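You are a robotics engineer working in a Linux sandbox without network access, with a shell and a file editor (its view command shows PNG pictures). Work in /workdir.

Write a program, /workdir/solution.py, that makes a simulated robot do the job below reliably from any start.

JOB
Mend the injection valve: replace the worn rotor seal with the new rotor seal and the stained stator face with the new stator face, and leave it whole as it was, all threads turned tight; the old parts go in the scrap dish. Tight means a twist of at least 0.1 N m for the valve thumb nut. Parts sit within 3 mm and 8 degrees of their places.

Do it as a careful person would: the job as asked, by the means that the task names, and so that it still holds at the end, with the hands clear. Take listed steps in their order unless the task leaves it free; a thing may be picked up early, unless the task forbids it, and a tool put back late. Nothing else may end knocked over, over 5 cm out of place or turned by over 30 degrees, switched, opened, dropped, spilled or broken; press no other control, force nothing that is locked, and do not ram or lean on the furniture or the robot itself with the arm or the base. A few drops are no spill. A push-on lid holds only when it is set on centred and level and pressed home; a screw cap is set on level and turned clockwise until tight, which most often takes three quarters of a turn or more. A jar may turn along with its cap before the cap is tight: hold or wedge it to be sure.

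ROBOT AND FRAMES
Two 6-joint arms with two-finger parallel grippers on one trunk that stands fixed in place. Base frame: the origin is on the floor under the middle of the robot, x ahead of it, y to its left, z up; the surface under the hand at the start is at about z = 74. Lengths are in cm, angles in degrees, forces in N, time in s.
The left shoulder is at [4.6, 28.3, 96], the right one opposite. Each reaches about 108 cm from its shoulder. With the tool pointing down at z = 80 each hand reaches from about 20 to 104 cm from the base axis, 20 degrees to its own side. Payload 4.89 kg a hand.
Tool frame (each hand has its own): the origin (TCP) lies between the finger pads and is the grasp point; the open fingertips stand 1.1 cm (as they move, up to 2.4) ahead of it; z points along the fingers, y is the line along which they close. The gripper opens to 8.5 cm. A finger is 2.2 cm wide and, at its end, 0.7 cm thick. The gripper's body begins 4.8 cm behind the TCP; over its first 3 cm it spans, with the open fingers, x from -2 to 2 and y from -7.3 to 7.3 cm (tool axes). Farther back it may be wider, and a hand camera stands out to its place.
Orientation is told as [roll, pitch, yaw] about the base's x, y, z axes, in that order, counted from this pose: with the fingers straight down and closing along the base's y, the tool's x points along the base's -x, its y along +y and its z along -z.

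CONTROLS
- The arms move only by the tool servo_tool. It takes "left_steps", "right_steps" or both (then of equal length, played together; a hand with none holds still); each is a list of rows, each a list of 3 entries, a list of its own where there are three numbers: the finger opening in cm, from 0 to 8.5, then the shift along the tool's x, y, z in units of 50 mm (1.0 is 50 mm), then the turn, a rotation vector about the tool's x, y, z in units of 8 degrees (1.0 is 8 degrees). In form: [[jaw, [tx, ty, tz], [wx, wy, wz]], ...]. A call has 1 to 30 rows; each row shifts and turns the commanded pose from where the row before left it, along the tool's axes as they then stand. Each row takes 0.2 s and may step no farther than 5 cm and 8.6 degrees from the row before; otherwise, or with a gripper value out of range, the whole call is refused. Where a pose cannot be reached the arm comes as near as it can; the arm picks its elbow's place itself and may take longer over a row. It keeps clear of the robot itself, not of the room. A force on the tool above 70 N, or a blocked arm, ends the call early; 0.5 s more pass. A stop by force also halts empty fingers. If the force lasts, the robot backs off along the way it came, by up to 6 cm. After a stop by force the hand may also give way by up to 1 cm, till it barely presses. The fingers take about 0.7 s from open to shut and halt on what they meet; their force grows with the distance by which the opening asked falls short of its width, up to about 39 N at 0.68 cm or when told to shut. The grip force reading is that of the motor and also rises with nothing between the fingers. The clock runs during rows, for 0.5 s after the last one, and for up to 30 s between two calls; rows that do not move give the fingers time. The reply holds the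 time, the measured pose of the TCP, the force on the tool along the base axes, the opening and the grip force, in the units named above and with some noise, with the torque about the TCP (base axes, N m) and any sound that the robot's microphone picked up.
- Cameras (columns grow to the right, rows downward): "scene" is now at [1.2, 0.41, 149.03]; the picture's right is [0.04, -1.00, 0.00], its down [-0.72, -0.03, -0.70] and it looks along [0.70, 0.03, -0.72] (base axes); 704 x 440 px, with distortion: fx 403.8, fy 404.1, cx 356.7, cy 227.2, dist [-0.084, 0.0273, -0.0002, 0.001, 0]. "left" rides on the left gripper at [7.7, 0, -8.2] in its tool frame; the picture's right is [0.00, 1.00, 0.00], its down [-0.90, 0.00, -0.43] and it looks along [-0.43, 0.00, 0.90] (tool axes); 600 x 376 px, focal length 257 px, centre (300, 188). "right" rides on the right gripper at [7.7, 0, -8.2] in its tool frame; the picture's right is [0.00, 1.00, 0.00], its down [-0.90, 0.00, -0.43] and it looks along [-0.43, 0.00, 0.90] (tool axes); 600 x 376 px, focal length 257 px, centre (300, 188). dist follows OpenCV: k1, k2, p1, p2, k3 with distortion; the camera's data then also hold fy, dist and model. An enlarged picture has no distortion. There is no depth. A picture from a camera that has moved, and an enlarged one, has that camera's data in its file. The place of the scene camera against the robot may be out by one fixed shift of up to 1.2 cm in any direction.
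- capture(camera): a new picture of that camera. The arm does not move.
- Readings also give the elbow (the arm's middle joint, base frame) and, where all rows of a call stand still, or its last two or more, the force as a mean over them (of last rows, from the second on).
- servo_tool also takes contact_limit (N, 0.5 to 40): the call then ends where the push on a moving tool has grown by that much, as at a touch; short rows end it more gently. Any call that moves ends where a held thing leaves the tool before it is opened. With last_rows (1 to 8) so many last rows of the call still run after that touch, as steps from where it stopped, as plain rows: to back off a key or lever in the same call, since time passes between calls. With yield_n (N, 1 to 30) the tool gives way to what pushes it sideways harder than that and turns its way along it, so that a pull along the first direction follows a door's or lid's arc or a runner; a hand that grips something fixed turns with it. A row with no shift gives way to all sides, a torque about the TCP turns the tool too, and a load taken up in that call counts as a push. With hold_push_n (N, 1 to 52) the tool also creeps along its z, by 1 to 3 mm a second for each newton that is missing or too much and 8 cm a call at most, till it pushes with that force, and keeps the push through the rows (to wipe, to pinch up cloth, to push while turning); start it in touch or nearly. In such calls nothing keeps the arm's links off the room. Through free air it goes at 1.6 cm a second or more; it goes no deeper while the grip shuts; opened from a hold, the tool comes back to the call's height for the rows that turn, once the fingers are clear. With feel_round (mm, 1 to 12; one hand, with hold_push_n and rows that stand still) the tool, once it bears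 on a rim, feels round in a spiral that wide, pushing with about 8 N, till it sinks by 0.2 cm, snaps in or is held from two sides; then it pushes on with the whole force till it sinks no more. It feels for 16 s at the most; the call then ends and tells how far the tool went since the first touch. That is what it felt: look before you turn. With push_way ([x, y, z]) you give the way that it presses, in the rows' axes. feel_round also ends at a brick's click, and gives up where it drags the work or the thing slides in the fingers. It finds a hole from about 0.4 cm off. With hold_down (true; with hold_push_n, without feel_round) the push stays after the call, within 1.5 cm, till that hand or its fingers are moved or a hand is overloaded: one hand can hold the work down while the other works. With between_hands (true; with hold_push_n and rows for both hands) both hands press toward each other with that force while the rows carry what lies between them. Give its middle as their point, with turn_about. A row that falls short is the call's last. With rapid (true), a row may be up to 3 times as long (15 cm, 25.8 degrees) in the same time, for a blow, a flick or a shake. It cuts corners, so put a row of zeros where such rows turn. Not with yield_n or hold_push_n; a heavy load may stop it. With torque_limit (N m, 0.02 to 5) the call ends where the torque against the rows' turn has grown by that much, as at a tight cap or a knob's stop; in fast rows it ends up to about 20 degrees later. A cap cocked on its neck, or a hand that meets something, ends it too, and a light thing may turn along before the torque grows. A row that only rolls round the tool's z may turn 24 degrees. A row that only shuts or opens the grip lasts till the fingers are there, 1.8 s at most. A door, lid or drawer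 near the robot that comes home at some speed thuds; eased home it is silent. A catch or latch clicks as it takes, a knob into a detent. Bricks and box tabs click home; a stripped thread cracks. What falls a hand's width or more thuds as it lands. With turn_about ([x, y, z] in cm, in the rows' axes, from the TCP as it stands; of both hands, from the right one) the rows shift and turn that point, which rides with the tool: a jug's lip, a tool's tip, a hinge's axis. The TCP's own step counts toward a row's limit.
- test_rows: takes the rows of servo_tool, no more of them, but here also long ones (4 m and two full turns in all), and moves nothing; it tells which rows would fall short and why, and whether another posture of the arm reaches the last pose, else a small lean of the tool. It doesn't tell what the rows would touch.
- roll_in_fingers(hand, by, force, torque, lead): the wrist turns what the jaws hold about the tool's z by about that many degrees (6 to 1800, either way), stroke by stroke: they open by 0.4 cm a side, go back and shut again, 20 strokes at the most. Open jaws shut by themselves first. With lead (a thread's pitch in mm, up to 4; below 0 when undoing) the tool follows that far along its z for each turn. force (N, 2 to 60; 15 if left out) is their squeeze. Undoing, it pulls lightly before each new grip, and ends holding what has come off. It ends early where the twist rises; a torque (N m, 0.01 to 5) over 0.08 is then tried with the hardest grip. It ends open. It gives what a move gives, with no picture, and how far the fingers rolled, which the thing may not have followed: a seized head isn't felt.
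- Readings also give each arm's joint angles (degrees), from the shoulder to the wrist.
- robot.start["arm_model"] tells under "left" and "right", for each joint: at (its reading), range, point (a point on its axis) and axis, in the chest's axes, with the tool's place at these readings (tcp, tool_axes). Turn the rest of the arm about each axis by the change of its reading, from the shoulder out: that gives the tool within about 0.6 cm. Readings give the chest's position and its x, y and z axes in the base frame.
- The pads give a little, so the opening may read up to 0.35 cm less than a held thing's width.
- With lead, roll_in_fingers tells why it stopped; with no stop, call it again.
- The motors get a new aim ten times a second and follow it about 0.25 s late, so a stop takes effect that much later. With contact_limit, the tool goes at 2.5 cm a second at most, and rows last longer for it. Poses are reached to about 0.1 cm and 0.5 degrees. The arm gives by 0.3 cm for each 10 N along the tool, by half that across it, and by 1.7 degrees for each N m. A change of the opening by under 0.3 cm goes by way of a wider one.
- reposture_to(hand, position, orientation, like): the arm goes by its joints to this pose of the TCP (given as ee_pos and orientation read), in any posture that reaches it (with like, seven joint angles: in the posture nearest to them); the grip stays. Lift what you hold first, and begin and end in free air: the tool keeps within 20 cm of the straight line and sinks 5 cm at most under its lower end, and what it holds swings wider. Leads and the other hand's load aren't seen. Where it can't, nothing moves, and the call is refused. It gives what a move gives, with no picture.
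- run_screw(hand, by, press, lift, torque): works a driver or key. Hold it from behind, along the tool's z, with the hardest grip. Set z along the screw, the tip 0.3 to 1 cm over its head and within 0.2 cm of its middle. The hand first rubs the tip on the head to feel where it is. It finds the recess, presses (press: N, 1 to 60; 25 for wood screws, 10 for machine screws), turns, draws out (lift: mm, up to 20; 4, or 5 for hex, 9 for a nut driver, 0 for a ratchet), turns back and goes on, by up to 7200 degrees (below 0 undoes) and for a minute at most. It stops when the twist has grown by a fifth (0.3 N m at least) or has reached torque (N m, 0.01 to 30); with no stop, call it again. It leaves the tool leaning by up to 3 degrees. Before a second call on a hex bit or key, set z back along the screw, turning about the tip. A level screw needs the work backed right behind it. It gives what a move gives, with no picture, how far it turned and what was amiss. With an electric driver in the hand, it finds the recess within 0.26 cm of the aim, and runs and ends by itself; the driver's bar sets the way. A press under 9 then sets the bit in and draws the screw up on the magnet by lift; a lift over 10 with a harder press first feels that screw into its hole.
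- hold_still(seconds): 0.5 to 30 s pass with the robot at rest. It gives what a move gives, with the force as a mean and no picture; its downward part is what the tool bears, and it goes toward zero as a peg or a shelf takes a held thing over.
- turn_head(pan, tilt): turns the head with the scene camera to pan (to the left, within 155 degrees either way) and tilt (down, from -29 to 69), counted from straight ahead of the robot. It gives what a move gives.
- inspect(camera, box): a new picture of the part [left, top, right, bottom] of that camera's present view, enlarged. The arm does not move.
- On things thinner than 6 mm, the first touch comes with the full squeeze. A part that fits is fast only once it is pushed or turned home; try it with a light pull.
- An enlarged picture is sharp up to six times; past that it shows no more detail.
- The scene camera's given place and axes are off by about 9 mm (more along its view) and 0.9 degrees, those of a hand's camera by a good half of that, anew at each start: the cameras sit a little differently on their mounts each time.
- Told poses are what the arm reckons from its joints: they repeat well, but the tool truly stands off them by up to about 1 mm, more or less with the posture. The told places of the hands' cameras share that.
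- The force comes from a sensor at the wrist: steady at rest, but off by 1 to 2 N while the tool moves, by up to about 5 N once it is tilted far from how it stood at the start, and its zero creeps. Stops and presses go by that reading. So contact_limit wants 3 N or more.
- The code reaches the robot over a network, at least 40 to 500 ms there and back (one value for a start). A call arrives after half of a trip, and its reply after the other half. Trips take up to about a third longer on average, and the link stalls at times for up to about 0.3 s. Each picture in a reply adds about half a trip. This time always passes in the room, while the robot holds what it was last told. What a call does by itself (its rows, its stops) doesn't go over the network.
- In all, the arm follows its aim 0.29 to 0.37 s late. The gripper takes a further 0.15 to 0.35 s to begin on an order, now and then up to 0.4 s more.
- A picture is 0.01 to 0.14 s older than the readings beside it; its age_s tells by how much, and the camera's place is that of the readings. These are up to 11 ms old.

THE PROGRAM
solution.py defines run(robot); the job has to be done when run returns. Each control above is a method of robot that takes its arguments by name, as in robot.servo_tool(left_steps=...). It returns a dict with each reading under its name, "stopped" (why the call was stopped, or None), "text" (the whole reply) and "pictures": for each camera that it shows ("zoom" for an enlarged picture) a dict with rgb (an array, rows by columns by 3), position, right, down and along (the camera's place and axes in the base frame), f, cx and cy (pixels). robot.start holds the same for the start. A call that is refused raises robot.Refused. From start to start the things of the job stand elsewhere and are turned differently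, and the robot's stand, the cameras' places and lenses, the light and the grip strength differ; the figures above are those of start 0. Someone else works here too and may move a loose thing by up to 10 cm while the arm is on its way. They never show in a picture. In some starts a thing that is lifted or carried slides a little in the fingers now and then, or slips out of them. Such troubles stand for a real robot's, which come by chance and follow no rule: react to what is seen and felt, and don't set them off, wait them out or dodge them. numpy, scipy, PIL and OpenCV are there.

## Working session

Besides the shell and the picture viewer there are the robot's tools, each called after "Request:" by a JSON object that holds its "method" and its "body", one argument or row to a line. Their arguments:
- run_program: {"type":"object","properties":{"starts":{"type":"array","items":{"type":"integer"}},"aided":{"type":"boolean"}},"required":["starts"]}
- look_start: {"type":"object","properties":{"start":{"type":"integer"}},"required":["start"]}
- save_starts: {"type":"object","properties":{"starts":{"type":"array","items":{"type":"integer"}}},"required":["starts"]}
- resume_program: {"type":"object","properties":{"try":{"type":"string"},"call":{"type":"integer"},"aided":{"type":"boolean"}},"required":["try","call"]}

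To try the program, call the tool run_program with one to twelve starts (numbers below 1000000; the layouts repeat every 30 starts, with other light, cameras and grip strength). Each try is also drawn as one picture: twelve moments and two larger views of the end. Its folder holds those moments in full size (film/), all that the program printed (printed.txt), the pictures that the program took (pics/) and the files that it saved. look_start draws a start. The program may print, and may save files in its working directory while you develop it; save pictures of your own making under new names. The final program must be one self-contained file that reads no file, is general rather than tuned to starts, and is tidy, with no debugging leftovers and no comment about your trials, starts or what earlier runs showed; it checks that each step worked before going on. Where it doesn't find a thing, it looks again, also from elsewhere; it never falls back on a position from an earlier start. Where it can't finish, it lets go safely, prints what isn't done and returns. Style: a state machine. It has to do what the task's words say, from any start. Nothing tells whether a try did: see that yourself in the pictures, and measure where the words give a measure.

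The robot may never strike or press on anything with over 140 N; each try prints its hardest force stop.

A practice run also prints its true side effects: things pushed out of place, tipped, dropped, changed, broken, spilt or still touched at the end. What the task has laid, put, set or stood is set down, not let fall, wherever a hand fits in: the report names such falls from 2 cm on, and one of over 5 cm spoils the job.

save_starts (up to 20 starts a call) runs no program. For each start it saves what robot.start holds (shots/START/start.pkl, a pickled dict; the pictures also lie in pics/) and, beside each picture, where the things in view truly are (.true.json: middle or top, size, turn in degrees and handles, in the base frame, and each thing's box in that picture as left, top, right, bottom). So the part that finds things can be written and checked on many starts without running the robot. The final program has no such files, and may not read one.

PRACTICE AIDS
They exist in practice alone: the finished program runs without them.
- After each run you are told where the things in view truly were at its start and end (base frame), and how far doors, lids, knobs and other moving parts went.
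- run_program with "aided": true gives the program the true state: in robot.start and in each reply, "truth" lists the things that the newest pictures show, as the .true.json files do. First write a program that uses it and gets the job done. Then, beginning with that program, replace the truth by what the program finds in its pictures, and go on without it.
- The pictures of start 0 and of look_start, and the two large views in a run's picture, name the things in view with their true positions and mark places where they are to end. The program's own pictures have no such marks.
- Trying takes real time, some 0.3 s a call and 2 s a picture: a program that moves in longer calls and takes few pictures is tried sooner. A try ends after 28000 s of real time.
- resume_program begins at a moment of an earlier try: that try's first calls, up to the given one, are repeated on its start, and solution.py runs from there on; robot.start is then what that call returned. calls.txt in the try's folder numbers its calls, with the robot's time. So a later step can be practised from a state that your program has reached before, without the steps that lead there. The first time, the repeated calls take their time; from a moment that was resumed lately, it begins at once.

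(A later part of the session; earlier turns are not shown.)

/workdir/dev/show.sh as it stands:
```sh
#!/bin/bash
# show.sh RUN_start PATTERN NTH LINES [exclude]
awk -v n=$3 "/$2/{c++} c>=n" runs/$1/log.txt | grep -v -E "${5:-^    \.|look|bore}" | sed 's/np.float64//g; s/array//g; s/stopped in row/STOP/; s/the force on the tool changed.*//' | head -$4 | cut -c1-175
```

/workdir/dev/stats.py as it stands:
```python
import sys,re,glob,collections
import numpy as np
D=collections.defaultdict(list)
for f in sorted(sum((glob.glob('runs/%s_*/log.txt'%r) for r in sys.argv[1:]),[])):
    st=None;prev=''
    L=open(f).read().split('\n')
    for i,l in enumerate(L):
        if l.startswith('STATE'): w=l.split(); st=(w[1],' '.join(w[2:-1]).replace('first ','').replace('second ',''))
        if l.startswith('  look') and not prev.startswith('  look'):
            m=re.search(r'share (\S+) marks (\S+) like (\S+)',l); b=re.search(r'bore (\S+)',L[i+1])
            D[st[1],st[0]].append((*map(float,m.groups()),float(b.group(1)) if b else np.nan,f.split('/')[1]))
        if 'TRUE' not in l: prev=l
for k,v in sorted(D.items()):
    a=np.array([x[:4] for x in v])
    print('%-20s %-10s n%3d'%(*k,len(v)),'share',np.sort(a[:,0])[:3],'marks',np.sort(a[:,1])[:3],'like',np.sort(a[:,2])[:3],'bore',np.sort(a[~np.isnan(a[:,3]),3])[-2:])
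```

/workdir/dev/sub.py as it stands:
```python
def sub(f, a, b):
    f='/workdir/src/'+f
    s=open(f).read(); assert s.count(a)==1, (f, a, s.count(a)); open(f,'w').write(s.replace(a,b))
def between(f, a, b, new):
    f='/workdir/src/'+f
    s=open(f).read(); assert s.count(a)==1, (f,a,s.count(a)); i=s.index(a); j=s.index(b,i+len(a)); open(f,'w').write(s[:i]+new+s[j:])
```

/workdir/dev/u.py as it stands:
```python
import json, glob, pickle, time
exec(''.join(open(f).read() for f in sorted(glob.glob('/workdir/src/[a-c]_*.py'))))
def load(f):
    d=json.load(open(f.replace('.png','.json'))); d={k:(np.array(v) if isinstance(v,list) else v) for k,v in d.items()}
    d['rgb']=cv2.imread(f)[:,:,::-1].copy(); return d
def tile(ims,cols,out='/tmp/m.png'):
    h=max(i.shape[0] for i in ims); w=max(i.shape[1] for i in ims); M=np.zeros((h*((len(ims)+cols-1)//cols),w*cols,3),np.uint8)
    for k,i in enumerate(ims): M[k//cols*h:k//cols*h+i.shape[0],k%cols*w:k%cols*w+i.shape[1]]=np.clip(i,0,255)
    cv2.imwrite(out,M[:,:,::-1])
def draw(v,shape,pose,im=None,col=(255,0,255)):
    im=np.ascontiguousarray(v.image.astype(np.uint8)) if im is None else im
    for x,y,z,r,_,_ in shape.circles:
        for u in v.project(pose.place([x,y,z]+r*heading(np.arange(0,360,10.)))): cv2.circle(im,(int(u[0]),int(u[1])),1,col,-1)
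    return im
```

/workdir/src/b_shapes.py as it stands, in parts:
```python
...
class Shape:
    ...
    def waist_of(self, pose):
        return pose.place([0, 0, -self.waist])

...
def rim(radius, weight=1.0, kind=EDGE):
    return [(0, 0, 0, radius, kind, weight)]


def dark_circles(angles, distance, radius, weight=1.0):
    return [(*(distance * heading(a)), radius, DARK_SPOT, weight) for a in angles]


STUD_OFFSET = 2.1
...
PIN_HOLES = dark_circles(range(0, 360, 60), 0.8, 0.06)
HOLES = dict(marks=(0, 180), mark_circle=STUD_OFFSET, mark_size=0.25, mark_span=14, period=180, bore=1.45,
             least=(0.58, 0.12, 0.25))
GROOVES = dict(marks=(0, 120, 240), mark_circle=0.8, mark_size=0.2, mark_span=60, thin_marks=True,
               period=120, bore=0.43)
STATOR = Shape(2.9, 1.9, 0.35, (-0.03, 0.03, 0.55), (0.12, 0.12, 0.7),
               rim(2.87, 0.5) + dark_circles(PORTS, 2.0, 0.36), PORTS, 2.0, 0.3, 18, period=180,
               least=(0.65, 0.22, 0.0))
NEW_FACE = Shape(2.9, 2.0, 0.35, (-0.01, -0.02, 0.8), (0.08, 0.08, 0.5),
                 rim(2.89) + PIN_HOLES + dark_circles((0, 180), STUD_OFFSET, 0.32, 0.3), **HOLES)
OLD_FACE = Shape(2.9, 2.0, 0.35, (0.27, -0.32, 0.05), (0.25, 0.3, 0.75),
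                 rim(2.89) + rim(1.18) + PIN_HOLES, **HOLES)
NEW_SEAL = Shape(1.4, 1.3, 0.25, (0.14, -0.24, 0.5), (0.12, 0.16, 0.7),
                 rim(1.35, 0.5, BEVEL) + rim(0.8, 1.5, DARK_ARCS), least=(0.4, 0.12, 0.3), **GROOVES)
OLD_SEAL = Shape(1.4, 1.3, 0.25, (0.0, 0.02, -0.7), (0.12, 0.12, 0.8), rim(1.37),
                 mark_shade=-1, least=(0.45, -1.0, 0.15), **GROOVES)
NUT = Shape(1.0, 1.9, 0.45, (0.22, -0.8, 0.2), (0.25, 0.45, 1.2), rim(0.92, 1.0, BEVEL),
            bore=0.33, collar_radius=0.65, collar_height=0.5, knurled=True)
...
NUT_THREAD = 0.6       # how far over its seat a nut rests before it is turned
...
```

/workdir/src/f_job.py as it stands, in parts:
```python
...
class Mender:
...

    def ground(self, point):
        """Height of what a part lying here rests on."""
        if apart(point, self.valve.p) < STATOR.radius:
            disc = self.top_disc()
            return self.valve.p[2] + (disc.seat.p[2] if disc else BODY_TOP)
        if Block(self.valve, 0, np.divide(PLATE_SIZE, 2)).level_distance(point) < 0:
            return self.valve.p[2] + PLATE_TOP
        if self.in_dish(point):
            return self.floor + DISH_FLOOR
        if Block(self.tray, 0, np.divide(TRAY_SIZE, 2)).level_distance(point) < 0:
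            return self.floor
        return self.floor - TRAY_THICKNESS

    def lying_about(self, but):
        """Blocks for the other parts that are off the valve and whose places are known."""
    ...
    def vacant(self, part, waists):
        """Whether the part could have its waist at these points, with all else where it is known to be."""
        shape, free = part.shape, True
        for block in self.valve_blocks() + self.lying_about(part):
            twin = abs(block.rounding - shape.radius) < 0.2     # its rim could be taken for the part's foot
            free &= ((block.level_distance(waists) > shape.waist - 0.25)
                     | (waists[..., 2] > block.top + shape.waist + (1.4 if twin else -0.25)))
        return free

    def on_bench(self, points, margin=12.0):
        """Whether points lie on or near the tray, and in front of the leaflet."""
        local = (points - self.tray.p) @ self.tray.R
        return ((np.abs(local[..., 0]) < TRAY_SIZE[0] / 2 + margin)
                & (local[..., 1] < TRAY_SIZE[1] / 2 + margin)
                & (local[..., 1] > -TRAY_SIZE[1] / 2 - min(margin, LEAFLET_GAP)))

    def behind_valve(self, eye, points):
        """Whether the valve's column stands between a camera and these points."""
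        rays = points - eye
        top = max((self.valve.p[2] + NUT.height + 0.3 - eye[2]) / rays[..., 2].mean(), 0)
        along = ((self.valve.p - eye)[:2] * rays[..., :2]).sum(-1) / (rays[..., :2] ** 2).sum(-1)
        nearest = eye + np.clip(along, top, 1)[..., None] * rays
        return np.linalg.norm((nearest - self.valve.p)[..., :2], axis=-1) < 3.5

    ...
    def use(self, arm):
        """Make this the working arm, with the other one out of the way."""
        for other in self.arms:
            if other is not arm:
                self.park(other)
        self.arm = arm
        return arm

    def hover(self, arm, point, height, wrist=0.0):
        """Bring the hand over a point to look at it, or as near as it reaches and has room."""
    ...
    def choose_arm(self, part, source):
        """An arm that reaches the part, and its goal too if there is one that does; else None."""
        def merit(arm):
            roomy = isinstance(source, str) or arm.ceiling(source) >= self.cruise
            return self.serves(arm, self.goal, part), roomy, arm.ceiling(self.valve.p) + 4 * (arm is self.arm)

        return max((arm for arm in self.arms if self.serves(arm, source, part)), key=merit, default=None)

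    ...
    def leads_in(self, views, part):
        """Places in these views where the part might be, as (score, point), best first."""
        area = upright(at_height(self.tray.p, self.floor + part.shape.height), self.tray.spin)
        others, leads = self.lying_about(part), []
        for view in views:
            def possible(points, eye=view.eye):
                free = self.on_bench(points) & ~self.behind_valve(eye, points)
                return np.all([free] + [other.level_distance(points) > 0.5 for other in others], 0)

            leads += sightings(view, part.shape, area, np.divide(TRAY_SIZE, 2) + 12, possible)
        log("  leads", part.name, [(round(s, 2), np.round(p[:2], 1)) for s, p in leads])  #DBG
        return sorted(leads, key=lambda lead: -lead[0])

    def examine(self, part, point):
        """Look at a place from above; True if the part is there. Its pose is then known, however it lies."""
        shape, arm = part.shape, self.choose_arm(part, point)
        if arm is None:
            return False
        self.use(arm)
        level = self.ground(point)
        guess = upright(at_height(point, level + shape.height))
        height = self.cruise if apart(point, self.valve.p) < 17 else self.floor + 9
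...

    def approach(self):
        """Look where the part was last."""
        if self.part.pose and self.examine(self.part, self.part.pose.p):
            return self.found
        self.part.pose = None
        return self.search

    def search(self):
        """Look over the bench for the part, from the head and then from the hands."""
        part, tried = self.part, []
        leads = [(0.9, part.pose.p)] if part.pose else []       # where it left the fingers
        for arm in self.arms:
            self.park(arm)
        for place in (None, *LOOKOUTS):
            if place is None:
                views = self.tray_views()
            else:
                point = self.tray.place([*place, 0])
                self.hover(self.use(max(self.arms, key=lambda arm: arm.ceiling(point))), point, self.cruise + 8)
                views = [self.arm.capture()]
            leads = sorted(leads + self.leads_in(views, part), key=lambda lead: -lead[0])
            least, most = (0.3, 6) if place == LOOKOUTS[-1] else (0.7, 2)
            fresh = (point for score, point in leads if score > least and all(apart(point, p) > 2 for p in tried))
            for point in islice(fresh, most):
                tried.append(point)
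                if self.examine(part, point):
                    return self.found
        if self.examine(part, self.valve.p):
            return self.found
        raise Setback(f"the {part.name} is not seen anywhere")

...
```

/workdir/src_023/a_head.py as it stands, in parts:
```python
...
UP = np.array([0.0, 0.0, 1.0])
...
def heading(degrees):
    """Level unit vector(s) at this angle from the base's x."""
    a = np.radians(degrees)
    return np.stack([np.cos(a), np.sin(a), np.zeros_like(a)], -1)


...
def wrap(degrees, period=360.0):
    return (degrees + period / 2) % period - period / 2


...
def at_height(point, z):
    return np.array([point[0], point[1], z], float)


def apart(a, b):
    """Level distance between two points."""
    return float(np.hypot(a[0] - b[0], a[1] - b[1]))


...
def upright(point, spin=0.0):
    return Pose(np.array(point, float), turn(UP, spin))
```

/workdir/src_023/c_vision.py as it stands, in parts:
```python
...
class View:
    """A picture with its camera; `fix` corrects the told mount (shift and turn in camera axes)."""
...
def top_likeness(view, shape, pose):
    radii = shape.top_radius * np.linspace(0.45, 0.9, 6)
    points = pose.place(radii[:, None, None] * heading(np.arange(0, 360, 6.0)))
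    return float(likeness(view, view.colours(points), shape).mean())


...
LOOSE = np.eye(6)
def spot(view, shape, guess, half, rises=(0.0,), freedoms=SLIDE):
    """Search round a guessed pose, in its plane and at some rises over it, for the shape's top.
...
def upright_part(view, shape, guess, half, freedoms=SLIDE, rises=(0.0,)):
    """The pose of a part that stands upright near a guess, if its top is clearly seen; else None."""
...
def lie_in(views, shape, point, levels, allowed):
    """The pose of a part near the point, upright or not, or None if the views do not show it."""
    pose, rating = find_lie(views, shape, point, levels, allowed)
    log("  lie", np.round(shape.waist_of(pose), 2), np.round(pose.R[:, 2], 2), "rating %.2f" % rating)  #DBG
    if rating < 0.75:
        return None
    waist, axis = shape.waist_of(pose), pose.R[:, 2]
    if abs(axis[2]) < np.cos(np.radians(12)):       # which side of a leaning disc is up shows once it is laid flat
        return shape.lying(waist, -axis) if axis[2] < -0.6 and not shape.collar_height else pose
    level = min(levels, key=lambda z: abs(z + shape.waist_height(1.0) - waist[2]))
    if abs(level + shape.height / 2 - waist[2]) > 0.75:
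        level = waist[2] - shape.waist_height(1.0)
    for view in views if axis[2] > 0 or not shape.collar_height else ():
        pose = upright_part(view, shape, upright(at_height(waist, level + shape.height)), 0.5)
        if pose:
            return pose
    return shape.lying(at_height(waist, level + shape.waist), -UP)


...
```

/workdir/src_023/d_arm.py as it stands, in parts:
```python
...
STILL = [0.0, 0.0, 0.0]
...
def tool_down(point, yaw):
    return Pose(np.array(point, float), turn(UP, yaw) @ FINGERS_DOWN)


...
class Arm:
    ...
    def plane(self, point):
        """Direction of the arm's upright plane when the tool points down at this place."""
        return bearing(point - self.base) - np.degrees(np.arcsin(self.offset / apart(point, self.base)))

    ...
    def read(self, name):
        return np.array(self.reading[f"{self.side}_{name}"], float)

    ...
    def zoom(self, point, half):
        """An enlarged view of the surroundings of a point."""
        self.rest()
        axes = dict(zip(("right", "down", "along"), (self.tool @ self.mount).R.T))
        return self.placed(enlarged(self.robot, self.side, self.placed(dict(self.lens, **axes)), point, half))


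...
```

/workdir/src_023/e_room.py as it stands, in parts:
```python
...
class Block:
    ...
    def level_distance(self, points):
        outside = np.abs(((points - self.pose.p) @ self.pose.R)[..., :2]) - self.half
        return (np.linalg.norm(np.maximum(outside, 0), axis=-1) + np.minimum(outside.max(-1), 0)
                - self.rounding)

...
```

View /workdir/runs/025_start98/film.png

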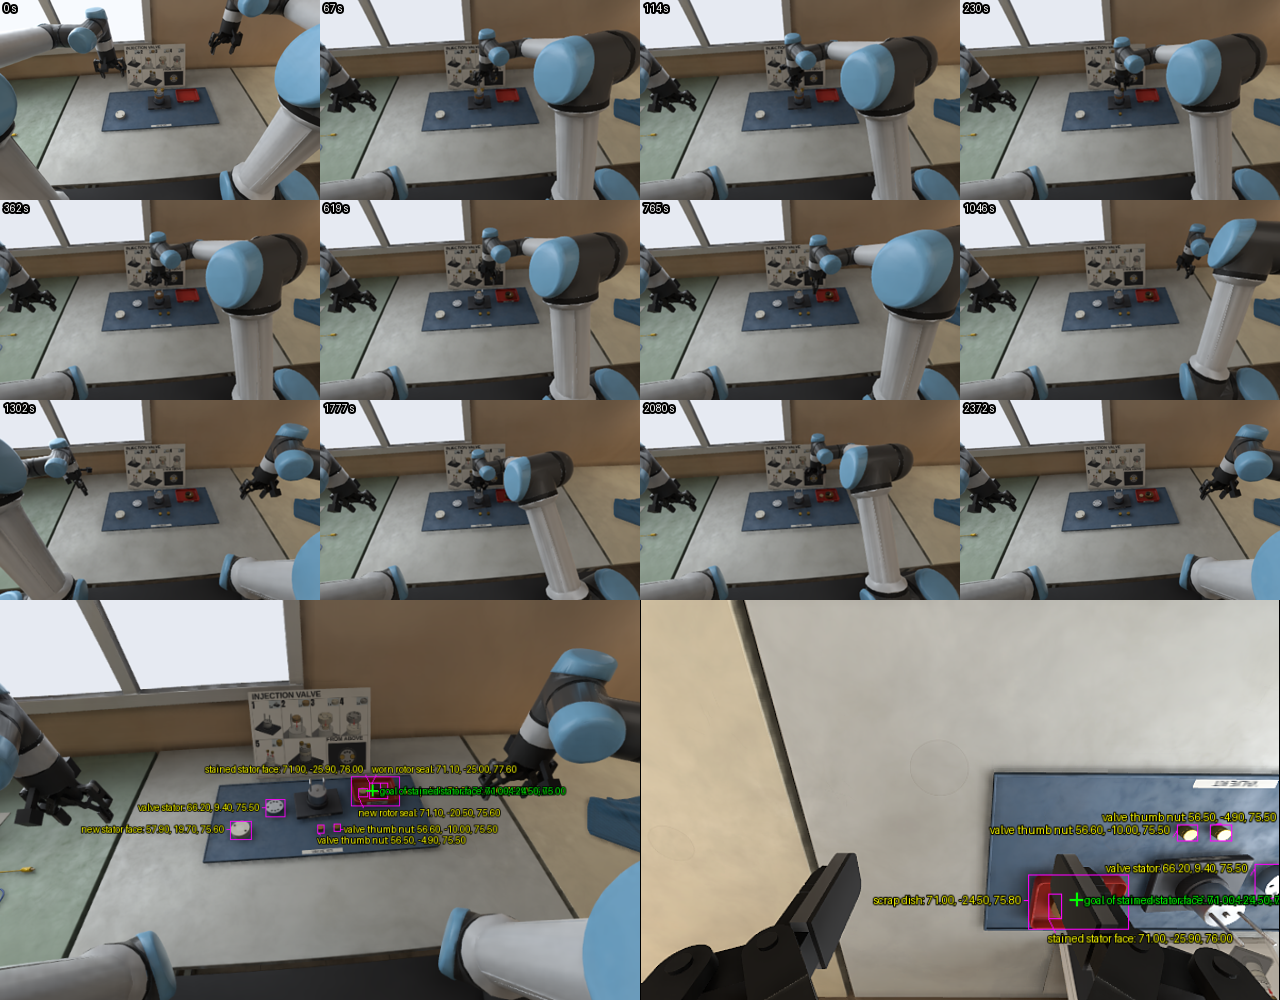

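```bash
cd /workdir; dev/show.sh 025_start98 "STATE search new rotor" 1 24 "^    \.|bore" | cut -c1-170; echo; for r in 023 024 025; do grep -h -A1 "  lie " runs/${r}_*/log.txt; done | grep -o "rating [-0-9.]*" | awk '{print $2}' | sort -n | awk '$1>0.6' | tr '\n' ' '; cat dev/lie_test.py; cat dev/neg_test.py
```

```text
STATE search new rotor seal right
  leads new rotor seal [(0.39, ([ 80.8, -17.8])), (0.33, ([ 80.9, -14.4])), (0.32, ([81.5, 10.8])), (0.31, ([81.4, -1.8])), (0.38, ([ 81. , -26.2])), (0.37, ([ 80.8, -17.
  leads new rotor seal [(0.51, ([ 81.3, -10.8])), (0.49, ([ 80.4, -22.3])), (0.45, ([ 80.3, -26. ])), (0.42, ([ 70.9, -29.4]))]
  leads new rotor seal [(0.53, ([ 81.2, -19.6])), (0.5, ([ 81.3, -14.1])), (0.4, ([ 81.2, -23.8])), (0.39, ([ 81.1, -16.8]))]
  leads new rotor seal [(0.51, ([ 81.3, -15.8])), (0.46, ([81.5, 10.9])), (0.42, ([81.4,  0.7])), (0.41, ([ 80. , -32.1]))]
  leads new rotor seal [(0.71, ([ 81.3, -16.8])), (0.64, ([81.4, -4.1])), (0.61, ([ 81.2, -24.2])), (0.51, ([ 81.2, -20.2]))]
  look [ 84.18 -14.6   75.22] off [2.91 2.21 0.  ] spin 15.6 tilt 0.0 share 0.30 marks 0.01 like 0.01
  look [ 84.14 -14.23  75.22] off [2.87 2.57 0.  ] spin -20.9 tilt 0.0 share 0.28 marks 0.01 like 0.00
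  look [ 84.11 -19.34  75.22] off [ 2.84 -2.53  0.  ] spin -16.0 tilt 0.0 share 0.25 marks 0.01 like 0.00
  look [ 84.73 -16.86  75.22] off [ 3.46 -0.06  0.  ] spin -17.1 tilt 0.0 share 0.57 marks 0.07 like 0.24
  look [ 85.23 -16.76  75.22] off [3.96 0.05 0.  ] spin -0.4 tilt 0.0 share 0.48 marks 0.09 like 0.30
  look [ 85.04 -16.42  75.22] off [3.77 0.39 0.  ] spin -7.8 tilt 0.0 share 0.48 marks 0.04 like 0.21
  look [ 84.9  -17.26  75.22] off [ 3.63 -0.45  0.  ] spin -26.1 tilt 0.0 share 0.55 marks 0.14 like 0.37
STATE found new rotor seal right
STATE pick_up new rotor seal right
  room 1.6 -3.82 0
  room 0.9 -3.86 0
  room 0.9 -3.86 0
SETBACK the fingers have no room round the new rotor seal
STATE next_step new rotor seal right
STATE approach new rotor seal right
  look [ 87.39 -13.76  75.22] off [2.49 3.5  0.  ] spin -55.8 tilt 0.0 share 0.65 marks 0.09 like 0.08
  look [ 87.31 -19.22  75.22] off [ 2.41 -1.96  0.  ] spin -53.3 tilt 0.0 share 0.57 marks 0.10 like 0.06
  look [ 87.76 -19.16  75.22] off [ 2.87 -1.9   0.  ] spin -13.7 tilt 0.0 share 0.53 marks 0.12 like 0.10

0.61 0.62 0.62 0.66 0.69 0.73 0.75 0.76 0.98 1.09 1.09 1.09 1.11 1.16 1.16 1.16 1.16 1.17 1.17 1.18 1.18 1.18 1.18 1.19 1.20 1.20 1.20 1.20 1.20 1.20 1.20 1.20 1.20 1.21 1.22 1.22 1.22 1.23 1.23 1.23 1.23 1.23 1.26 1.27 1.27 1.28 1.28 1.28 1.29 1.30 1.31 1.31 1.31 1.31 1.32 1.33 1.33 1.33 1.35 1.35 1.35 1.36 1.36 1.36 1.36 1.36 1.36 1.37 1.37 1.37 1.37 1.37 1.37 1.37 1.37 1.37 1.38 1.38 1.38 1.38 1.38 1.38 1.38 1.38 1.38 1.38 1.38 1.38 1.38 1.38 1.38 1.38 1.39 1.39 1.39 1.39 1.39 1.39 1.39 1.39 1.39 1.39 1.39 1.40 1.40 1.40 1.40 1.40 1.40 1.40 1.40 1.40 1.40 1.40 1.41 1.41 1.41 1.41 1.41 1.41 1.41 1.41 1.41 1.41 1.41 1.41 1.41 1.41 1.41 1.41 1.42 1.42 1.42 1.42 1.42 1.42 1.42 1.42 1.42 1.43 1.43 1.43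 1.43 1.43 1.44 1.44 1.44 1.45 1.45 1.46 1.46 1.46 1.46 1.47 1.47 1.47 1.47 1.47 1.47 1.47 1.47 1.48 1.48 1.48 1.48 1.48 1.49 1.49 1.50 1.50 1.50 1.50 1.50 1.51 1.51 1.51 1.51 1.51 1.51 1.52 1.53 1.53 1.54 1.54 1.54 1.55 1.56 1.56 1.57 1.57 1.57 1.57 1.58 1.58 1.59 1.59 1.59 1.59 1.60 1.60 1.60 1.60 1.60 1.61 1.61 1.61 1.62 1.62 1.65 1.65 1.65 1.66 1.67 1.67 1.67 1.67 1.68 1.68 1.69 1.70 1.72 1.72 1.73 1.74 1.78 1.82 1.83 exec(open('/workdir/dev/u.py').read())
import sys, multiprocessing as mp
def log(*a): pass
SH={'new rotor seal':NEW_SEAL,'new stator face':NEW_FACE,'stator':STATOR,'stained stator face':OLD_FACE,'worn rotor seal':OLD_SEAL}
def one(f):
    cv2.setNumThreads(1)
    d=pickle.load(open(f,'rb')); shape=SH.get(d['name'],NUT); t=d['truth']
    if not t: return None
    views=[View(p,d['fix']) for p in d['pics']]
    t0=time.time(); pose,r=FIND(views,shape,d); dt=time.time()-t0
    if pose is None: return f,'%s %-8s NONE true tilt %d r %.2f'%(f[5:].replace('_start','/'),d['name'][:8],t['tilt'],r),None,True
    c=pose.p-shape.height/2*pose.R[:,2]; e=c-t['centre']
    te=abs(pose.tilt-t['tilt'])
    if shape is not NUT and (not SIGN or 60<t['tilt']<120): te=min(te,abs(180-pose.tilt-t['tilt']))
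    ims=[]
    for v in views[:2]:
        im=np.ascontiguousarray(v.image.astype(np.uint8))
        for rad,z in ((shape.radius,0),(shape.radius,-2*shape.waist),(shape.collar_radius,-shape.height)):
            if rad: cv2.polylines(im,[v.project(pose.place(rad*heading(np.arange(0,360,10.))+z*UP)).astype(np.int32)],True,(255,0,255) if z==0 else (0,255,0),1)
        cc=v.project(np.array(t['centre'])); rr=int((shape.radius*1.3+1.2)/v.pixel_size(d['guess']))
        ims.append(cv2.resize(cv2.getRectSubPix(im,(2*rr,2*rr),tuple(cc)),(200,200),interpolation=cv2.INTER_AREA))
    bad=np.linalg.norm(e)>0.35 or te>9
    im=np.vstack(ims); cv2.putText(im,f[5:].replace('_start','/'),(2,12),0,0.45,(255,255,0),1)
    return f,'%s %-8s err %s tilt %.0f/%d r %.2f n%d %.1fs'%(f[5:].replace('_start','/'),d['name'][:8],np.round(e,1),pose.tilt,t['tilt'],r,len(views),dt),im,bad
SIGN=False
def ok(d): return lambda w: np.linalg.norm((w-d['truth']['centre'])[:,:2],axis=1)<(1.4 if 'nut' in d['name'] else 99)
def FIND(views,shape,d): return find_lie(views,shape,d['guess'],d['levels'],ok(d))
if len(sys.argv)>1:
    SIGN=True
    def FIND(views,shape,d): return lie_in(views,shape,d['guess'],d['levels'],ok(d)),0
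if __name__=='__main__':
    fs=sorted(glob.glob('runs/01[56]_*/s*.pkl'))
    res=[r for r in mp.Pool().map(one,fs) if r]
    for f,l,im,bad in res:
        if bad: print(l)
    good=[l for f,l,im,bad in res if not bad]
    print(len(good),'good of',len(res)); print(sorted(float(l.split(' r ')[1][:4]) for l in good)); print(good[0])
    ims=[im for f,l,im,bad in res if bad and im is not None][:18]
    if ims: tile(ims,9)
exec(open('/workdir/dev/u.py').read())
exec(open('/workdir/src/e_room.py').read().split('def hand_points')[0])
import sys, re, os, multiprocessing as mp
def log(*a): pass
SH={'new rotor seal':NEW_SEAL,'new stator face':NEW_FACE,'stator':STATOR,'stained stator face':OLD_FACE,'worn rotor seal':OLD_SEAL,'nut':NUT}
def valve_of(f):
    l=[l for l in open(os.path.dirname(f)+'/log.txt') if l.startswith('  fix')][-1]
    m=re.findall(r'\[([^\]]*)\]',l); return upright([float(x) for x in m[2].split()], float(l.split(']')[-1].split()[0]))
def known(f):
    out={}; n=int(f[-6:-4])
    for l in open(os.path.dirname(f)+'/log.txt'):
        if l.startswith('PHOTO') and int(l.split()[1])<=n and '{' in l:
            t=eval(l[l.index('{'):]); out[l.split(' drop')[0].split(' ',2)[2] if ' drop' in l else t['name']]=t
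    return out
def one(a):
    f,name,mode=a
    cv2.setNumThreads(1)
    d=pickle.load(open(f,'rb')); t=d['truth']; shape=SH[name]; true=SH.get(d['name'],NUT)
    if not t: return None
    V=valve_of(f); top=V.p[2]+{'stator':-1.9,'stained stator face':BODY_TOP,'worn rotor seal':BODY_TOP}.get(d['name'],0)
    blocks=[Block(V,top,rounding=3.0),Block(V,V.p[2]+COLLAR_TOP,rounding=4.0),Block(V,V.p[2]+PLATE_TOP,np.divide(PLATE_SIZE,2))]
    if mode=='known':
        blocks+=[Block(upright(k['centre']),k['centre'][2]+1,rounding=SH.get(n,NUT).radius) for n,k in known(f).items()]
        blocks+=[Block(V@upright([x,0,0]),V.p[2]+1.9,rounding=1.0) for x in (2.1,-2.1)] if d['name'][:3]=='new' or 'nut' in d['name'] else []
        if d['name'] in ('stained stator face',): blocks.append(Block(V,top+1.3,rounding=1.4))
    ok=lambda w: np.all([(b.level_distance(w)>shape.waist-0.25)|(w[:,2]>b.top+shape.waist+(1.4 if abs(b.rounding-shape.radius)<0.2 else -0.25)) for b in blocks],0)
    views=[View(p,d['fix']) for p in d['pics']]
    pose,r=find_lie(views,shape,d['guess'],d['levels'],ok)
    like=COLOUR(views,shape,pose)
    ims=[]
    for v in views[:2]:
        im=np.ascontiguousarray(v.image.astype(np.uint8))
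        for rad,z in ((shape.radius,0),(shape.radius,-2*shape.waist),(shape.collar_radius,-shape.height)):
            if rad: cv2.polylines(im,[v.project(pose.place(rad*heading(np.arange(0,360,10.))+z*UP)).astype(np.int32)],True,(255,0,255) if z==0 else (0,255,0),1)
        cc=v.project(shape.waist_of(pose)); rr=int((shape.radius*1.3+1.2)/v.pixel_size(d['guess']))
        ims.append(cv2.resize(cv2.getRectSubPix(im,(2*rr,2*rr),tuple(np.clip(cc,0,[599,375]))),(150,150),interpolation=cv2.INTER_AREA))
    im=np.vstack((ims*2)[:2]); cv2.putText(im,'%s %.2f %.2f'%(name[:9],r,like),(2,12),0,0.45,(255,255,0),1)
    return r,like,f,name,d['name'],len(views),im
def COLOUR(views,shape,pose):
    pts=shape.waist_of(pose)+np.random.default_rng(0).uniform(-1,1,(20,20,3))*[shape.radius*0.55,shape.radius*0.55,shape.waist*0.8]@pose.R.T
    return float(np.mean([likeness(v,v.colours(pts),shape).mean() for v in views]))
if __name__=='__main__':
    fs=sorted(glob.glob('runs/016_*/s*.pkl'))
    res=[r for r in mp.Pool().map(one,[(f,n,sys.argv[1]) for f in fs for n in SH]) if r]
    res.sort(key=lambda r:-r[0]); print(len(res))
    for n in SH: print(n,[(round(r[0],2),round(r[1],2),r[5]) for r in res if r[3]==n][:8])
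    tile([r[-1] for r in res[:24]],12)
```

```bash
cd /workdir; grep -B14 "SETBACK the stator is not where" runs/025_start102/log.txt | grep -v "^    \." | cut -c1-170; echo;  grep -B14 "SETBACK the first thumb nut is not where" runs/025_start103/log.txt | grep -v "^    \." | cut -c1-170; echo; grep -B14 "SETBACK the new rotor seal is not where" runs/025_start71/log.txt | grep -v "^    \." | cut -c1-170; grep -c UNEXPECTED runs/025_*/log.txt
```

```text
STATE approach stator right
  look [66.52  9.31 76.42] off [-0.01 -0.02  0.  ] spin -82.3 tilt 0.0 share 1.00 marks 0.38 like 0.91
  bore 0.00
STATE found stator right
STATE pick_up stator right
  room 1.6 1.2 30
      TRUE valve stator [58.0, 9.2, 75.5] -87.0 0
  look [67.67 11.4  76.42] off [1.16 2.1  0.  ] spin 72.6 tilt 0.0 share 0.00 marks 0.04 like 0.06
  look [66.68 10.88 76.42] off [0.16 1.58 0.  ] spin 42.4 tilt 0.0 share 0.00 marks 0.02 like 0.06
  look [68.6   8.82 76.42] off [ 2.08 -0.48  0.  ] spin 94.0 tilt 0.0 share 0.00 marks 0.01 like 0.06
SETBACK the stator is not where it was

  look [61.38  4.9  76.49] off [0.03 0.01 0.  ] spin 0.0 tilt 0.0 share 0.95 marks 0.00 like 1.00
  bore 0.00
STATE found first thumb nut left
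STATE pick_up first thumb nut left
  room 1.6 1.2 -232
      TRUE valve thumb nut [56.0, -0.3, 75.5] 152.0 0
  look [61.66  6.26 76.49] off [0.28 1.36 0.  ] spin 0.0 tilt 0.0 share 0.00 marks 0.00 like 0.00
  look [59.98  4.78 76.49] off [-1.4  -0.12  0.  ] spin 0.0 tilt 0.0 share 0.00 marks 0.00 like 0.00
  look [60.14  4.58 76.49] off [-1.24 -0.32  0.  ] spin 0.0 tilt 0.0 share 0.00 marks 0.00 like 0.00
SETBACK the first thumb nut is not where it was

  lie [66.69 12.99 75.04] [-0.03  0.04  1.  ] rating 1.59
  look [66.66 12.97 75.71] off [-0.02 -0.01  0.  ] spin 28.7 tilt 0.0 share 1.02 marks 0.49 like 0.99
  bore -0.00
STATE found new rotor seal right
STATE pick_up new rotor seal right
  room 1.6 1.2 -195
      TRUE new rotor seal [75.5, 13.4, 75.2] 12.0 0
  look [65.91 11.65 75.71] off [-0.76 -1.32  0.  ] spin 65.7 tilt 0.0 share 0.00 marks 0.01 like 0.00
  look [66.33 11.95 75.71] off [-0.33 -1.03  0.  ] spin 34.0 tilt 0.0 share 0.00 marks 0.00 like 0.00
  look [65.62 12.12 75.71] off [-1.04 -0.85  0.  ] spin -19.1 tilt 0.0 share 0.00 marks 0.00 like 0.00
SETBACK the new rotor seal is not where it was
runs/025_start100/log.txt:0
runs/025_start101/log.txt:0
runs/025_start102/log.txt:0
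runs/025_start103/log.txt:0
runs/025_start104/log.txt:0
runs/025_start71/log.txt:0
runs/025_start95/log.txt:0
runs/025_start96/log.txt:0
runs/025_start97/log.txt:0
runs/025_start98/log.txt:0
runs/025_start99/log.txt:0
```

```bash
cd /workdir; cat > /tmp/e.py <<'EOF'
exec(open('/workdir/dev/sub.py').read())
F='f_job.py'
sub('c_vision.py',"    if rating < 0.75:","    if rating < 0.85:")
sub(F,'''    def ground(self, point):
        """Height of what a part lying here rests on."""
        if apart''','''    def ground(self, part, point):
        """Height of what the part rests on if it lies here."""
        for other in self.lying_about(part):
            if other.level_distance(point) < 0:
                return other.top
        if apart''')
sub(F,"        shape, free = part.shape, True\n","        shape, free = part.shape, self.on_bench(waists)\n")
sub(F,"""        others, leads = self.lying_about(part), []
""","""        others = [other for other in self.lying_about(part) if other.rounding < 2 * part.shape.radius]
        leads = []
""")
between(F,"    def examine(self, part, point):","    def approach(self):",'''    def pose_near(self, arm, part, point):
        """Look at a place from above and, if the part is not plainly upright there, from further sides."""
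        shape, level = part.shape, self.ground(part, point)
        guess = upright(at_height(point, level + shape.height))
        height = self.cruise if apart(point, self.valve.p) < 17 else self.floor + 9
        on_valve = apart(point, self.valve.p) < STATOR.radius
        studded = on_valve and shape.on_studs       # it may hang at any height on the studs
        doubted = part.where == "lost" or (shape is NUT and self.troubles)      # to be standing upright
        views, pose = [], None
        for wrist in (0, -120, 120):
            eye = (tool_down(at_height(point, height), arm.plane(point) + wrist) @ arm.mount).p
            if on_valve or not self.behind_valve(eye, guess.p):
                self.hover(arm, point, height + 3 * studded, wrist)
                views.append(arm.zoom(guess.p, shape.radius + 4.5))
                if studded:
                    pose = upright_part(views[-1], shape, guess, 4.0, LOOSE, np.arange(0, 5.5, 0.6))
                elif not doubted:
                    pose = upright_part(views[-1], shape, guess, 4.0)
                if pose and self.on_bench(pose.p):
                    return pose
        levels = {self.ground(part, point + away * heading(angle)) for away in (0, 3) for angle in range(0, 360, 45)}
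        levels |= {level + NUT_THREAD} if on_valve and shape is NUT else set()
        pose = views and lie_in(views, shape, guess.p, sorted(levels), lambda waists: self.vacant(part, waists))
        return None if not pose or (pose.tilt > 179 and self.twin_at(part, pose, views)) else pose

    def twin_at(self, part, pose, views):
        """Whether what looks like the part upside down is another of its size, whose place is then noted."""
        waist = part.shape.waist_of(pose)
        for other, view in product(self.parts, views):
            if other.where == "loose" and other.shape is not part.shape and other.shape.radius == part.shape.radius:
                seen = upright_part(view, other.shape, upright(waist + other.shape.waist * UP), 0.5)
                if seen:
                    other.pose = seen
                    return True
        return False

    def examine(self, part, point):
        """Look at a place; True if the part is there. Its pose is then known, however it lies."""
        arm = self.choose_arm(part, point)
        pose = arm and self.pose_near(self.use(arm), part, point)
        if not pose or any(other.level_distance(pose.p) < -0.5 and other.top > pose.p[2] - 0.5
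                           for other in self.lying_about(part)):
            return False
        if not part.pose or apart(pose.p, part.pose.p) > 0.35:
            part.bad_yaws.clear()
        if pose.tilt < 1:       # of its like turns, take the one nearest to how it was let go
            part.pose = upright(pose.p, part.spin + wrap(pose.spin - part.spin, part.shape.period))
        else:
            part.pose = pose @ upright(STILL, part.spin - pose.spin)
        return True

''')
sub(F,"leads = [(0.9, part.pose.p)] if","leads = [(1.1, part.pose.p)] if")
EOF
python3 /tmp/e.py; grep -n "ground(" src/*.py; cat dev/u.py | head -30
cat > dev/twin_test.py <<'EOF'
exec(open('/workdir/dev/u.py').read())
import sys, multiprocessing as mp
def log(*a): pass
SH={'new rotor seal':NEW_SEAL,'new stator face':NEW_FACE,'stator':STATOR,'stained stator face':OLD_FACE,'worn rotor seal':OLD_SEAL}
def one(a):
    f,name=a
    cv2.setNumThreads(1)
    d=pickle.load(open(f,'rb')); t=d['truth']
    if not t or d['name'] not in SH or SH[name].radius!=SH[d['name']].radius: return None
    if 12<t['tilt']<168: return None
    views=[View(p,d['fix']) for p in d['pics']]; shape=SH[name]
    pose=lie_in(views,shape,d['guess'],d['levels'],lambda w: np.ones(len(w),bool))
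    if not pose: return d['name'],t['tilt']>90,name,'none'
    if pose.tilt<179: return d['name'],t['tilt']>90,name,'tilt %d'%(round(pose.tilt/20)*20)
    w=shape.waist_of(pose)
    tw=[n for n,s in SH.items() if s is not shape and s.radius==shape.radius and any(upright_part(v,s,upright(w+s.waist*UP),0.5) for v in views)]
    return d['name'],t['tilt']>90,name,'down, twins %s'%tw
if __name__=='__main__':
    from collections import Counter
    fs=sorted(glob.glob('runs/01[56]_*/s*.pkl'))
    res=[r for r in mp.Pool().map(one,[(f,n) for f in fs for n in SH]) if r]
    for k,n in sorted(Counter(res).items()): print('true %-20s flipped %-5s sought %-20s -> %s'%k,n)
EOF
./build.sh; timeout 560 python3 dev/twin_test.py
```

```text
src/f_job.py:142:    def ground(self, part, point):
src/f_job.py:682:        shape, level = part.shape, self.ground(part, point)
src/f_job.py:700:        levels = {self.ground(part, point + away * heading(angle)) for away in (0, 3) for angle in range(0, 360, 45)}
import json, glob, pickle, time
exec(''.join(open(f).read() for f in sorted(glob.glob('/workdir/src/[a-c]_*.py'))))
def load(f):
    d=json.load(open(f.replace('.png','.json'))); d={k:(np.array(v) if isinstance(v,list) else v) for k,v in d.items()}
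    d['rgb']=cv2.imread(f)[:,:,::-1].copy(); return d
def tile(ims,cols,out='/tmp/m.png'):
    h=max(i.shape[0] for i in ims); w=max(i.shape[1] for i in ims); M=np.zeros((h*((len(ims)+cols-1)//cols),w*cols,3),np.uint8)
    for k,i in enumerate(ims): M[k//cols*h:k//cols*h+i.shape[0],k%cols*w:k%cols*w+i.shape[1]]=np.clip(i,0,255)
    cv2.imwrite(out,M[:,:,::-1])
def draw(v,shape,pose,im=None,col=(255,0,255)):
    im=np.ascontiguousarray(v.image.astype(np.uint8)) if im is None else im
    for x,y,z,r,_,_ in shape.circles:
        for u in v.project(pose.place([x,y,z]+r*heading(np.arange(0,360,10.)))): cv2.circle(im,(int(u[0]),int(u[1])),1,col,-1)
    return im
2019 solution.py
true new rotor seal       flipped False sought new rotor seal       -> tilt 0 6
true new rotor seal       flipped False sought worn rotor seal      -> down, twins ['new rotor seal'] 6
true new rotor seal       flipped True  sought new rotor seal       -> down, twins [] 3
true new rotor seal       flipped True  sought worn rotor seal      -> down, twins [] 3
true new stator face      flipped False sought new stator face      -> tilt 0 6
true new stator face      flipped False sought stained stator face  -> down, twins ['new stator face'] 3
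true new stator face      flipped False sought stained stator face  -> tilt 0 3
true new stator face      flipped False sought stator               -> down, twins ['new stator face', 'stained stator face'] 3
true new stator face      flipped False sought stator               -> down, twins ['new stator face'] 3
true new stator face      flipped True  sought new stator face      -> down, twins [] 3
true new stator face      flipped True  sought stained stator face  -> down, twins [] 3
true new stator face      flipped True  sought stator               -> down, twins [] 3
true stained stator face  flipped False sought new stator face      -> down, twins ['stained stator face'] 4
true stained stator face  flipped False sought stained stator face  -> tilt 0 4
true stained stator face  flipped False sought stator               -> down, twins ['stained stator face'] 4
true stained stator face  flipped True  sought new stator face      -> down, twins [] 3
true stained stator face  flipped True  sought stained stator face  -> down, twins [] 3
true stained stator face  flipped True  sought stator               -> down, twins [] 3
true stator               flipped False sought new stator face      -> down, twins ['stator'] 1
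true stator               flipped False sought stained stator face  -> down, twins ['stator'] 1
true stator               flipped False sought stator               -> tilt 0 1
true stator               flipped True  sought new stator face      -> down, twins [] 4
true stator               flipped True  sought stained stator face  -> down, twins [] 4
true stator               flipped True  sought stator               -> down, twins [] 4
true worn rotor seal      flipped False sought new rotor seal       -> down, twins ['worn rotor seal'] 6
true worn rotor seal      flipped False sought worn rotor seal      -> tilt 0 6
true worn rotor seal      flipped True  sought new rotor seal       -> down, twins [] 2
true worn rotor seal      flipped True  sought worn rotor seal      -> down, twins [] 2
```

```bash
cd /workdir; timeout 560 python3 dev/lie_test.py | cut -c1-900
```

```text
015/12/s05.pkl stator   err [ 0.1 -0.1  0.4] tilt 178/180 r 1.52 n3 1.9s
016/13/s05.pkl stator   err [-0.1  0.3  0. ] tilt 127/90 r 0.83 n2 1.3s
016/3/s05.pkl stator   err [0.2 0.1 0.4] tilt 178/0 r 1.48 n3 1.9s
016/5/s05.pkl stator   err [ 0.1  0.1 -0.3] tilt 164/67 r 0.70 n2 1.5s
016/6/s05.pkl stator   err [0.1 0.1 0.5] tilt 2/180 r 1.53 n3 1.8s
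016/9/s07.pkl worn rot err [-0.1  0.1  0. ] tilt 9/0 r 1.26 n3 2.4s
67 good of 73
[0.86, 1.06, 1.12, 1.15, 1.17, 1.28, 1.29, 1.31, 1.31, 1.33, 1.35, 1.35, 1.36, 1.37, 1.37, 1.37, 1.39, 1.39, 1.39, 1.4, 1.4, 1.41, 1.41, 1.41, 1.43, 1.43, 1.45, 1.47, 1.47, 1.48, 1.48, 1.49, 1.53, 1.55, 1.56, 1.57, 1.58, 1.58, 1.58, 1.59, 1.6, 1.61, 1.61, 1.62, 1.62, 1.65, 1.69, 1.72, 1.74, 1.77, 1.78, 1.78, 1.78, 1.79, 1.79, 1.81, 1.82, 1.82, 1.83, 1.84, 1.85, 1.85, 1.86, 1.86, 1.9, 1.92, 1.94]
015/12/s01.pkl new roto err [ 0.1 -0.1 -0. ] tilt 178/180 r 1.83 n3 2.3s
```

```bash
cd /workdir; for r in 018 019 020 021 022 023 024 025; do python3 dev/stats.py $r 2>/dev/null | grep "stained" | awk -v r=$r '{print r, $0}' | cut -c1-140; done; cat > /tmp/t.py <<'EOF'
exec(open('/workdir/dev/u.py').read())
def log(*a): pass
for f in sorted(glob.glob('/workdir/runs/01[56]_*/s*.pkl')):
    d=pickle.load(open(f,'rb')); t=d['truth']
    if t and d['name'] in('new stator face','stained stator face') and t['tilt']<5:
        views=[View(p,d['fix']) for p in d['pics']]
        out=[]
        for v in views:
            pose,share,marks=spot(v,OLD_FACE,upright(np.array(t['centre'])+[0,0,0.9]),0.5)[0]
            out.append('%.2f/%.2f'%(share,top_likeness(v,OLD_FACE,pose)))
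        print(d['name'],out)
EOF
python3 /tmp/t.py
```

```text
018 stained stator face  discard    n  8 share [1. 1. 1.] marks [0.47 0.47 0.47] like [0.78 0.81 0.86] bore [-0.89 -0.78]
018 stained stator face  lift_off   n  8 share [0.96 0.96 0.97] marks [0.28 0.29 0.31] like [0.94 0.95 0.95] bore [-0.69 -0.64]
021 stained stator face  discard    n  8 share [1. 1. 1.] marks [0.47 0.48 0.48] like [0.82 0.85 0.87] bore [-0.86 -0.76]
021 stained stator face  lift_off   n  8 share [0.96 0.96 0.97] marks [0.31 0.31 0.32] like [0.95 0.95 0.95] bore [-0.67 -0.66]
022 stained stator face  discard    n  3 share [1. 1. 1.] marks [0.47 0.48 0.48] like [0.76 0.8  0.89] bore [-0.92 -0.9 ]
022 stained stator face  find_valve n  1 share [1.] marks [0.32] like [0.9] bore [-0.74]
022 stained stator face  lift_off   n  7 share [0.16 0.2  0.96] marks [0.23 0.26 0.28] like [0.48 0.49 0.95] bore [-0.73 -0.73]
022 stained stator face  search     n  8 share [1. 1. 1.] marks [0.47 0.47 0.47] like [0.94 0.94 0.95] bore [-0.83 -0.83]
023 stained stator face  approach   n  2 share [0.43 0.43] marks [0.47 0.47] like [0.76 0.76] bore []
023 stained stator face  check_dish n  1 share [0.1] marks [0.34] like [0.68] bore []
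023 stained stator face  discard    n 10 share [0.37 0.99 1.  ] marks [0.47 0.48 0.48] like [0.72 0.78 0.8 ] bore [-0.89 -0.88]
023 stained stator face  lift_off   n 10 share [0.97 0.97 0.97] marks [0.28 0.29 0.31] like [0.89 0.94 0.95] bore [-0.72 -0.72]
023 stained stator face  pick_up    n  3 share [0.85 1.   1.  ] marks [0.47 0.47 0.47] like [0.76 0.93 0.93] bore [-0.84 -0.79]
023 stained stator face  search     n  3 share [1. 1. 1.] marks [0.46 0.47 0.47] like [0.82 0.87 0.88] bore [-0.9 -0.9]
024 stained stator face  discard    n  8 share [1. 1. 1.] marks [0.47 0.47 0.47] like [0.77 0.82 0.82] bore [-0.87 -0.75]
024 stained stator face  found      n  3 share [0.98 0.98 0.99] marks [0.33 0.34 0.37] like [0.96 0.96 0.97] bore [-0.65 -0.4 ]
024 stained stator face  lift_off   n 13 share [0.96 0.97 0.97] marks [0.25 0.25 0.27] like [0.95 0.95 0.95] bore [-0.56 -0.52]
024 stained stator face  search     n  6 share [0.99 1.   1.  ] marks [0.38 0.4  0.41] like [0.86 0.86 0.95] bore [-0.65 -0.51]
025 stained stator face  approach   n  2 share [0.45 0.48] marks [0.46 0.46] like [0.73 0.73] bore []
025 stained stator face  check_dish n  1 share [0.12] marks [0.36] like [0.7] bore []
025 stained stator face  discard    n 10 share [0.12 1.   1.  ] marks [0.34 0.47 0.47] like [0.66 0.81 0.83] bore [-0.89 -0.87]
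025 stained stator face  found      n  1 share [0.98] marks [0.41] like [0.96] bore [-0.68]
025 stained stator face  lift_off   n 12 share [0.96 0.96 0.96] marks [0.28 0.29 0.3 ] like [0.95 0.95 0.95] bore [-0.7  -0.69]
025 stained stator face  search     n  3 share [0.37 0.99 1.  ] marks [0.42 0.46 0.47] like [0.76 0.9  0.95] bore [-0.89 -0.66]
new stator face ['0.86/0.15', '0.86/0.15', '0.93/0.15']
new stator face ['0.92/0.26', '0.80/0.28', '0.79/0.26']
stained stator face ['1.00/0.95', '1.00/0.95', '1.00/0.95']
new stator face ['0.88/0.40', '0.82/0.38', '0.86/0.43']
stained stator face ['1.00/0.90', '1.00/0.96', '1.00/0.96']
new stator face ['0.89/0.23', '0.80/0.23', '0.88/0.23']
stained stator face ['1.00/0.96', '1.00/0.96', '1.00/0.96']
new stator face ['0.81/0.22', '0.79/0.20', '0.79/0.23']
stained stator face ['1.00/0.92', '1.00/0.97', '1.00/0.96']
new stator face ['0.79/0.34', '0.93/0.37', '0.80/0.35']
```

```bash
cd /workdir; cat > /tmp/e.py <<'EOF'
exec(open('/workdir/dev/sub.py').read())
F='f_job.py'
sub('b_shapes.py','''HOLES = dict(marks=(0, 180), mark_circle=STUD_OFFSET, mark_size=0.25, mark_span=14, period=180, bore=1.45,
             least=(0.58, 0.12, 0.25))
''','''HOLES = dict(marks=(0, 180), mark_circle=STUD_OFFSET, mark_size=0.25, mark_span=14, period=180, bore=1.45)
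''')
sub('b_shapes.py','''rim(2.89) + PIN_HOLES + dark_circles((0, 180), STUD_OFFSET, 0.32, 0.3), **HOLES)''','''rim(2.89) + PIN_HOLES + dark_circles((0, 180), STUD_OFFSET, 0.32, 0.3),
                 least=(0.58, 0.12, 0.25), **HOLES)''')
sub('b_shapes.py','''rim(2.89) + rim(1.18) + PIN_HOLES, **HOLES)''','''rim(2.89) + rim(1.18) + PIN_HOLES, least=(0.58, 0.12, 0.55), **HOLES)''')
sub(F,"        return None if not pose or (pose.tilt > 179 and self.twin_at(part, pose, views)) else pose","        return pose if pose and not self.twin_at(part, pose, views) else None")
sub(F,'"""Whether what looks like the part upside down is another of its size, whose place is then noted."""','"""Whether what has the part\'s outline is another part of its size, whose place is then noted."""')
EOF
python3 /tmp/e.py; grep -l -E "share 0.1[0-9] marks 0.3[0-9] like 0.6" runs/025_*/log.txt; f=$(grep -l -E "share 0.1[0-9] marks 0.3[0-9] like 0.6" runs/025_*/log.txt | head -1); grep -v "^    \." $f | grep -B12 -A22 -m1 -E "share 0.1[0-9] marks 0.3[0-9] like 0.6" | sed 's/np.float64//g; s/array//g' | cut -c1-150
```

```text
runs/025_start103/log.txt
  look [73.41 -1.98 78.19] off [-0.49 -0.5   0.  ] spin 36.5 tilt 0.0 share 0.17 marks 0.23 like 0.73
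  look [73.41 -1.98 78.19] off [-0.49 -0.5   0.  ] spin 36.5 tilt 0.0 share 0.17 marks 0.23 like 0.73
STATE found stained stator face left
STATE pick_up stained stator face left
  awkward 0.82 -255 18 [7.2 5.8]
STATE deliver stained stator face left
STATE discard stained stator face left
      TRUE stained stator face [74.6, -14.4, 91.8] -30.0 162
  dish [(([ 76. , -14.6,  76.7]), 89.9)] was [ 75.4 -15.   76.7]
  space 0.9726730652639056
      TRUE stained stator face [76.0, -16.0, 76.0] 30.0 180
  dish [(([ 76. , -14.6,  76.7]), 90.2)] was [ 76.  -14.6  76.7]
  look [ 76.53 -16.27  74.99] off [ 0.56 -0.25 -0.  ] spin -149.2 tilt 179.9 share 0.12 marks 0.34 like 0.66
  look [ 75.95 -15.32  74.99] off [-0.01  0.71  0.  ] spin 155.3 tilt 179.9 share 0.10 marks 0.29 like 0.57
  look [ 75.5  -16.37  74.99] off [-0.46 -0.35 -0.  ] spin 172.2 tilt 179.9 share 0.06 marks 0.27 like 0.60
STATE next_step stained stator face left
STATE approach stained stator face left
  lie [ 76.04 -15.95  75.9 ] [-0. -0. -1.] rating 1.65
  look [ 75.96 -16.01  76.99] off [-0.08 -0.06  0.  ] spin 35.5 tilt 0.0 share 0.45 marks 0.46 like 0.73
  look [ 75.5  -16.39  76.99] off [-0.54 -0.43  0.  ] spin 49.2 tilt 0.0 share 0.28 marks 0.14 like 0.59
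  look [ 75.5  -16.39  76.99] off [-0.54 -0.43  0.  ] spin 49.2 tilt 0.0 share 0.28 marks 0.14 like 0.59
  look [ 76.05 -15.94  76.99] off [0.01 0.01 0.  ] spin 37.6 tilt 0.0 share 0.41 marks 0.47 like 0.69
  look [ 75.56 -16.44  76.99] off [-0.48 -0.49  0.  ] spin 50.8 tilt 0.0 share 0.21 marks 0.22 like 0.62
  look [ 75.56 -16.44  76.99] off [-0.48 -0.49  0.  ] spin 50.8 tilt 0.0 share 0.21 marks 0.22 like 0.62
  look [ 76.07 -16.05  76.99] off [ 0.03 -0.09  0.  ] spin 28.8 tilt 0.0 share 0.45 marks 0.47 like 0.84
  look [ 75.52 -16.47  76.99] off [-0.52 -0.51  0.  ] spin 44.7 tilt 0.0 share 0.19 marks 0.22 like 0.74
  look [ 75.52 -16.47  76.99] off [-0.52 -0.51  0.  ] spin 44.7 tilt 0.0 share 0.19 marks 0.22 like 0.74
STATE found stained stator face right
  dish [(([ 76. , -14.5,  76.7]), 89.9)] was [ 76.  -14.6  76.7]
STATE next_step stained stator face right
STATE lift_off worn rotor seal left
  look [71.49  4.94 82.89] off [-0.03  0.02  0.  ] spin 59.7 tilt 0.0 share 0.67 marks 0.14 like 0.56
  bore -0.13
      TRUE worn rotor seal [71.5, 5.0, 88.9] -90.0 0
  ingrip worn rotor seal [-0.2   0.    0.22] spin 0.6 tilt 0.0 share 0.96 marks 0.24
```

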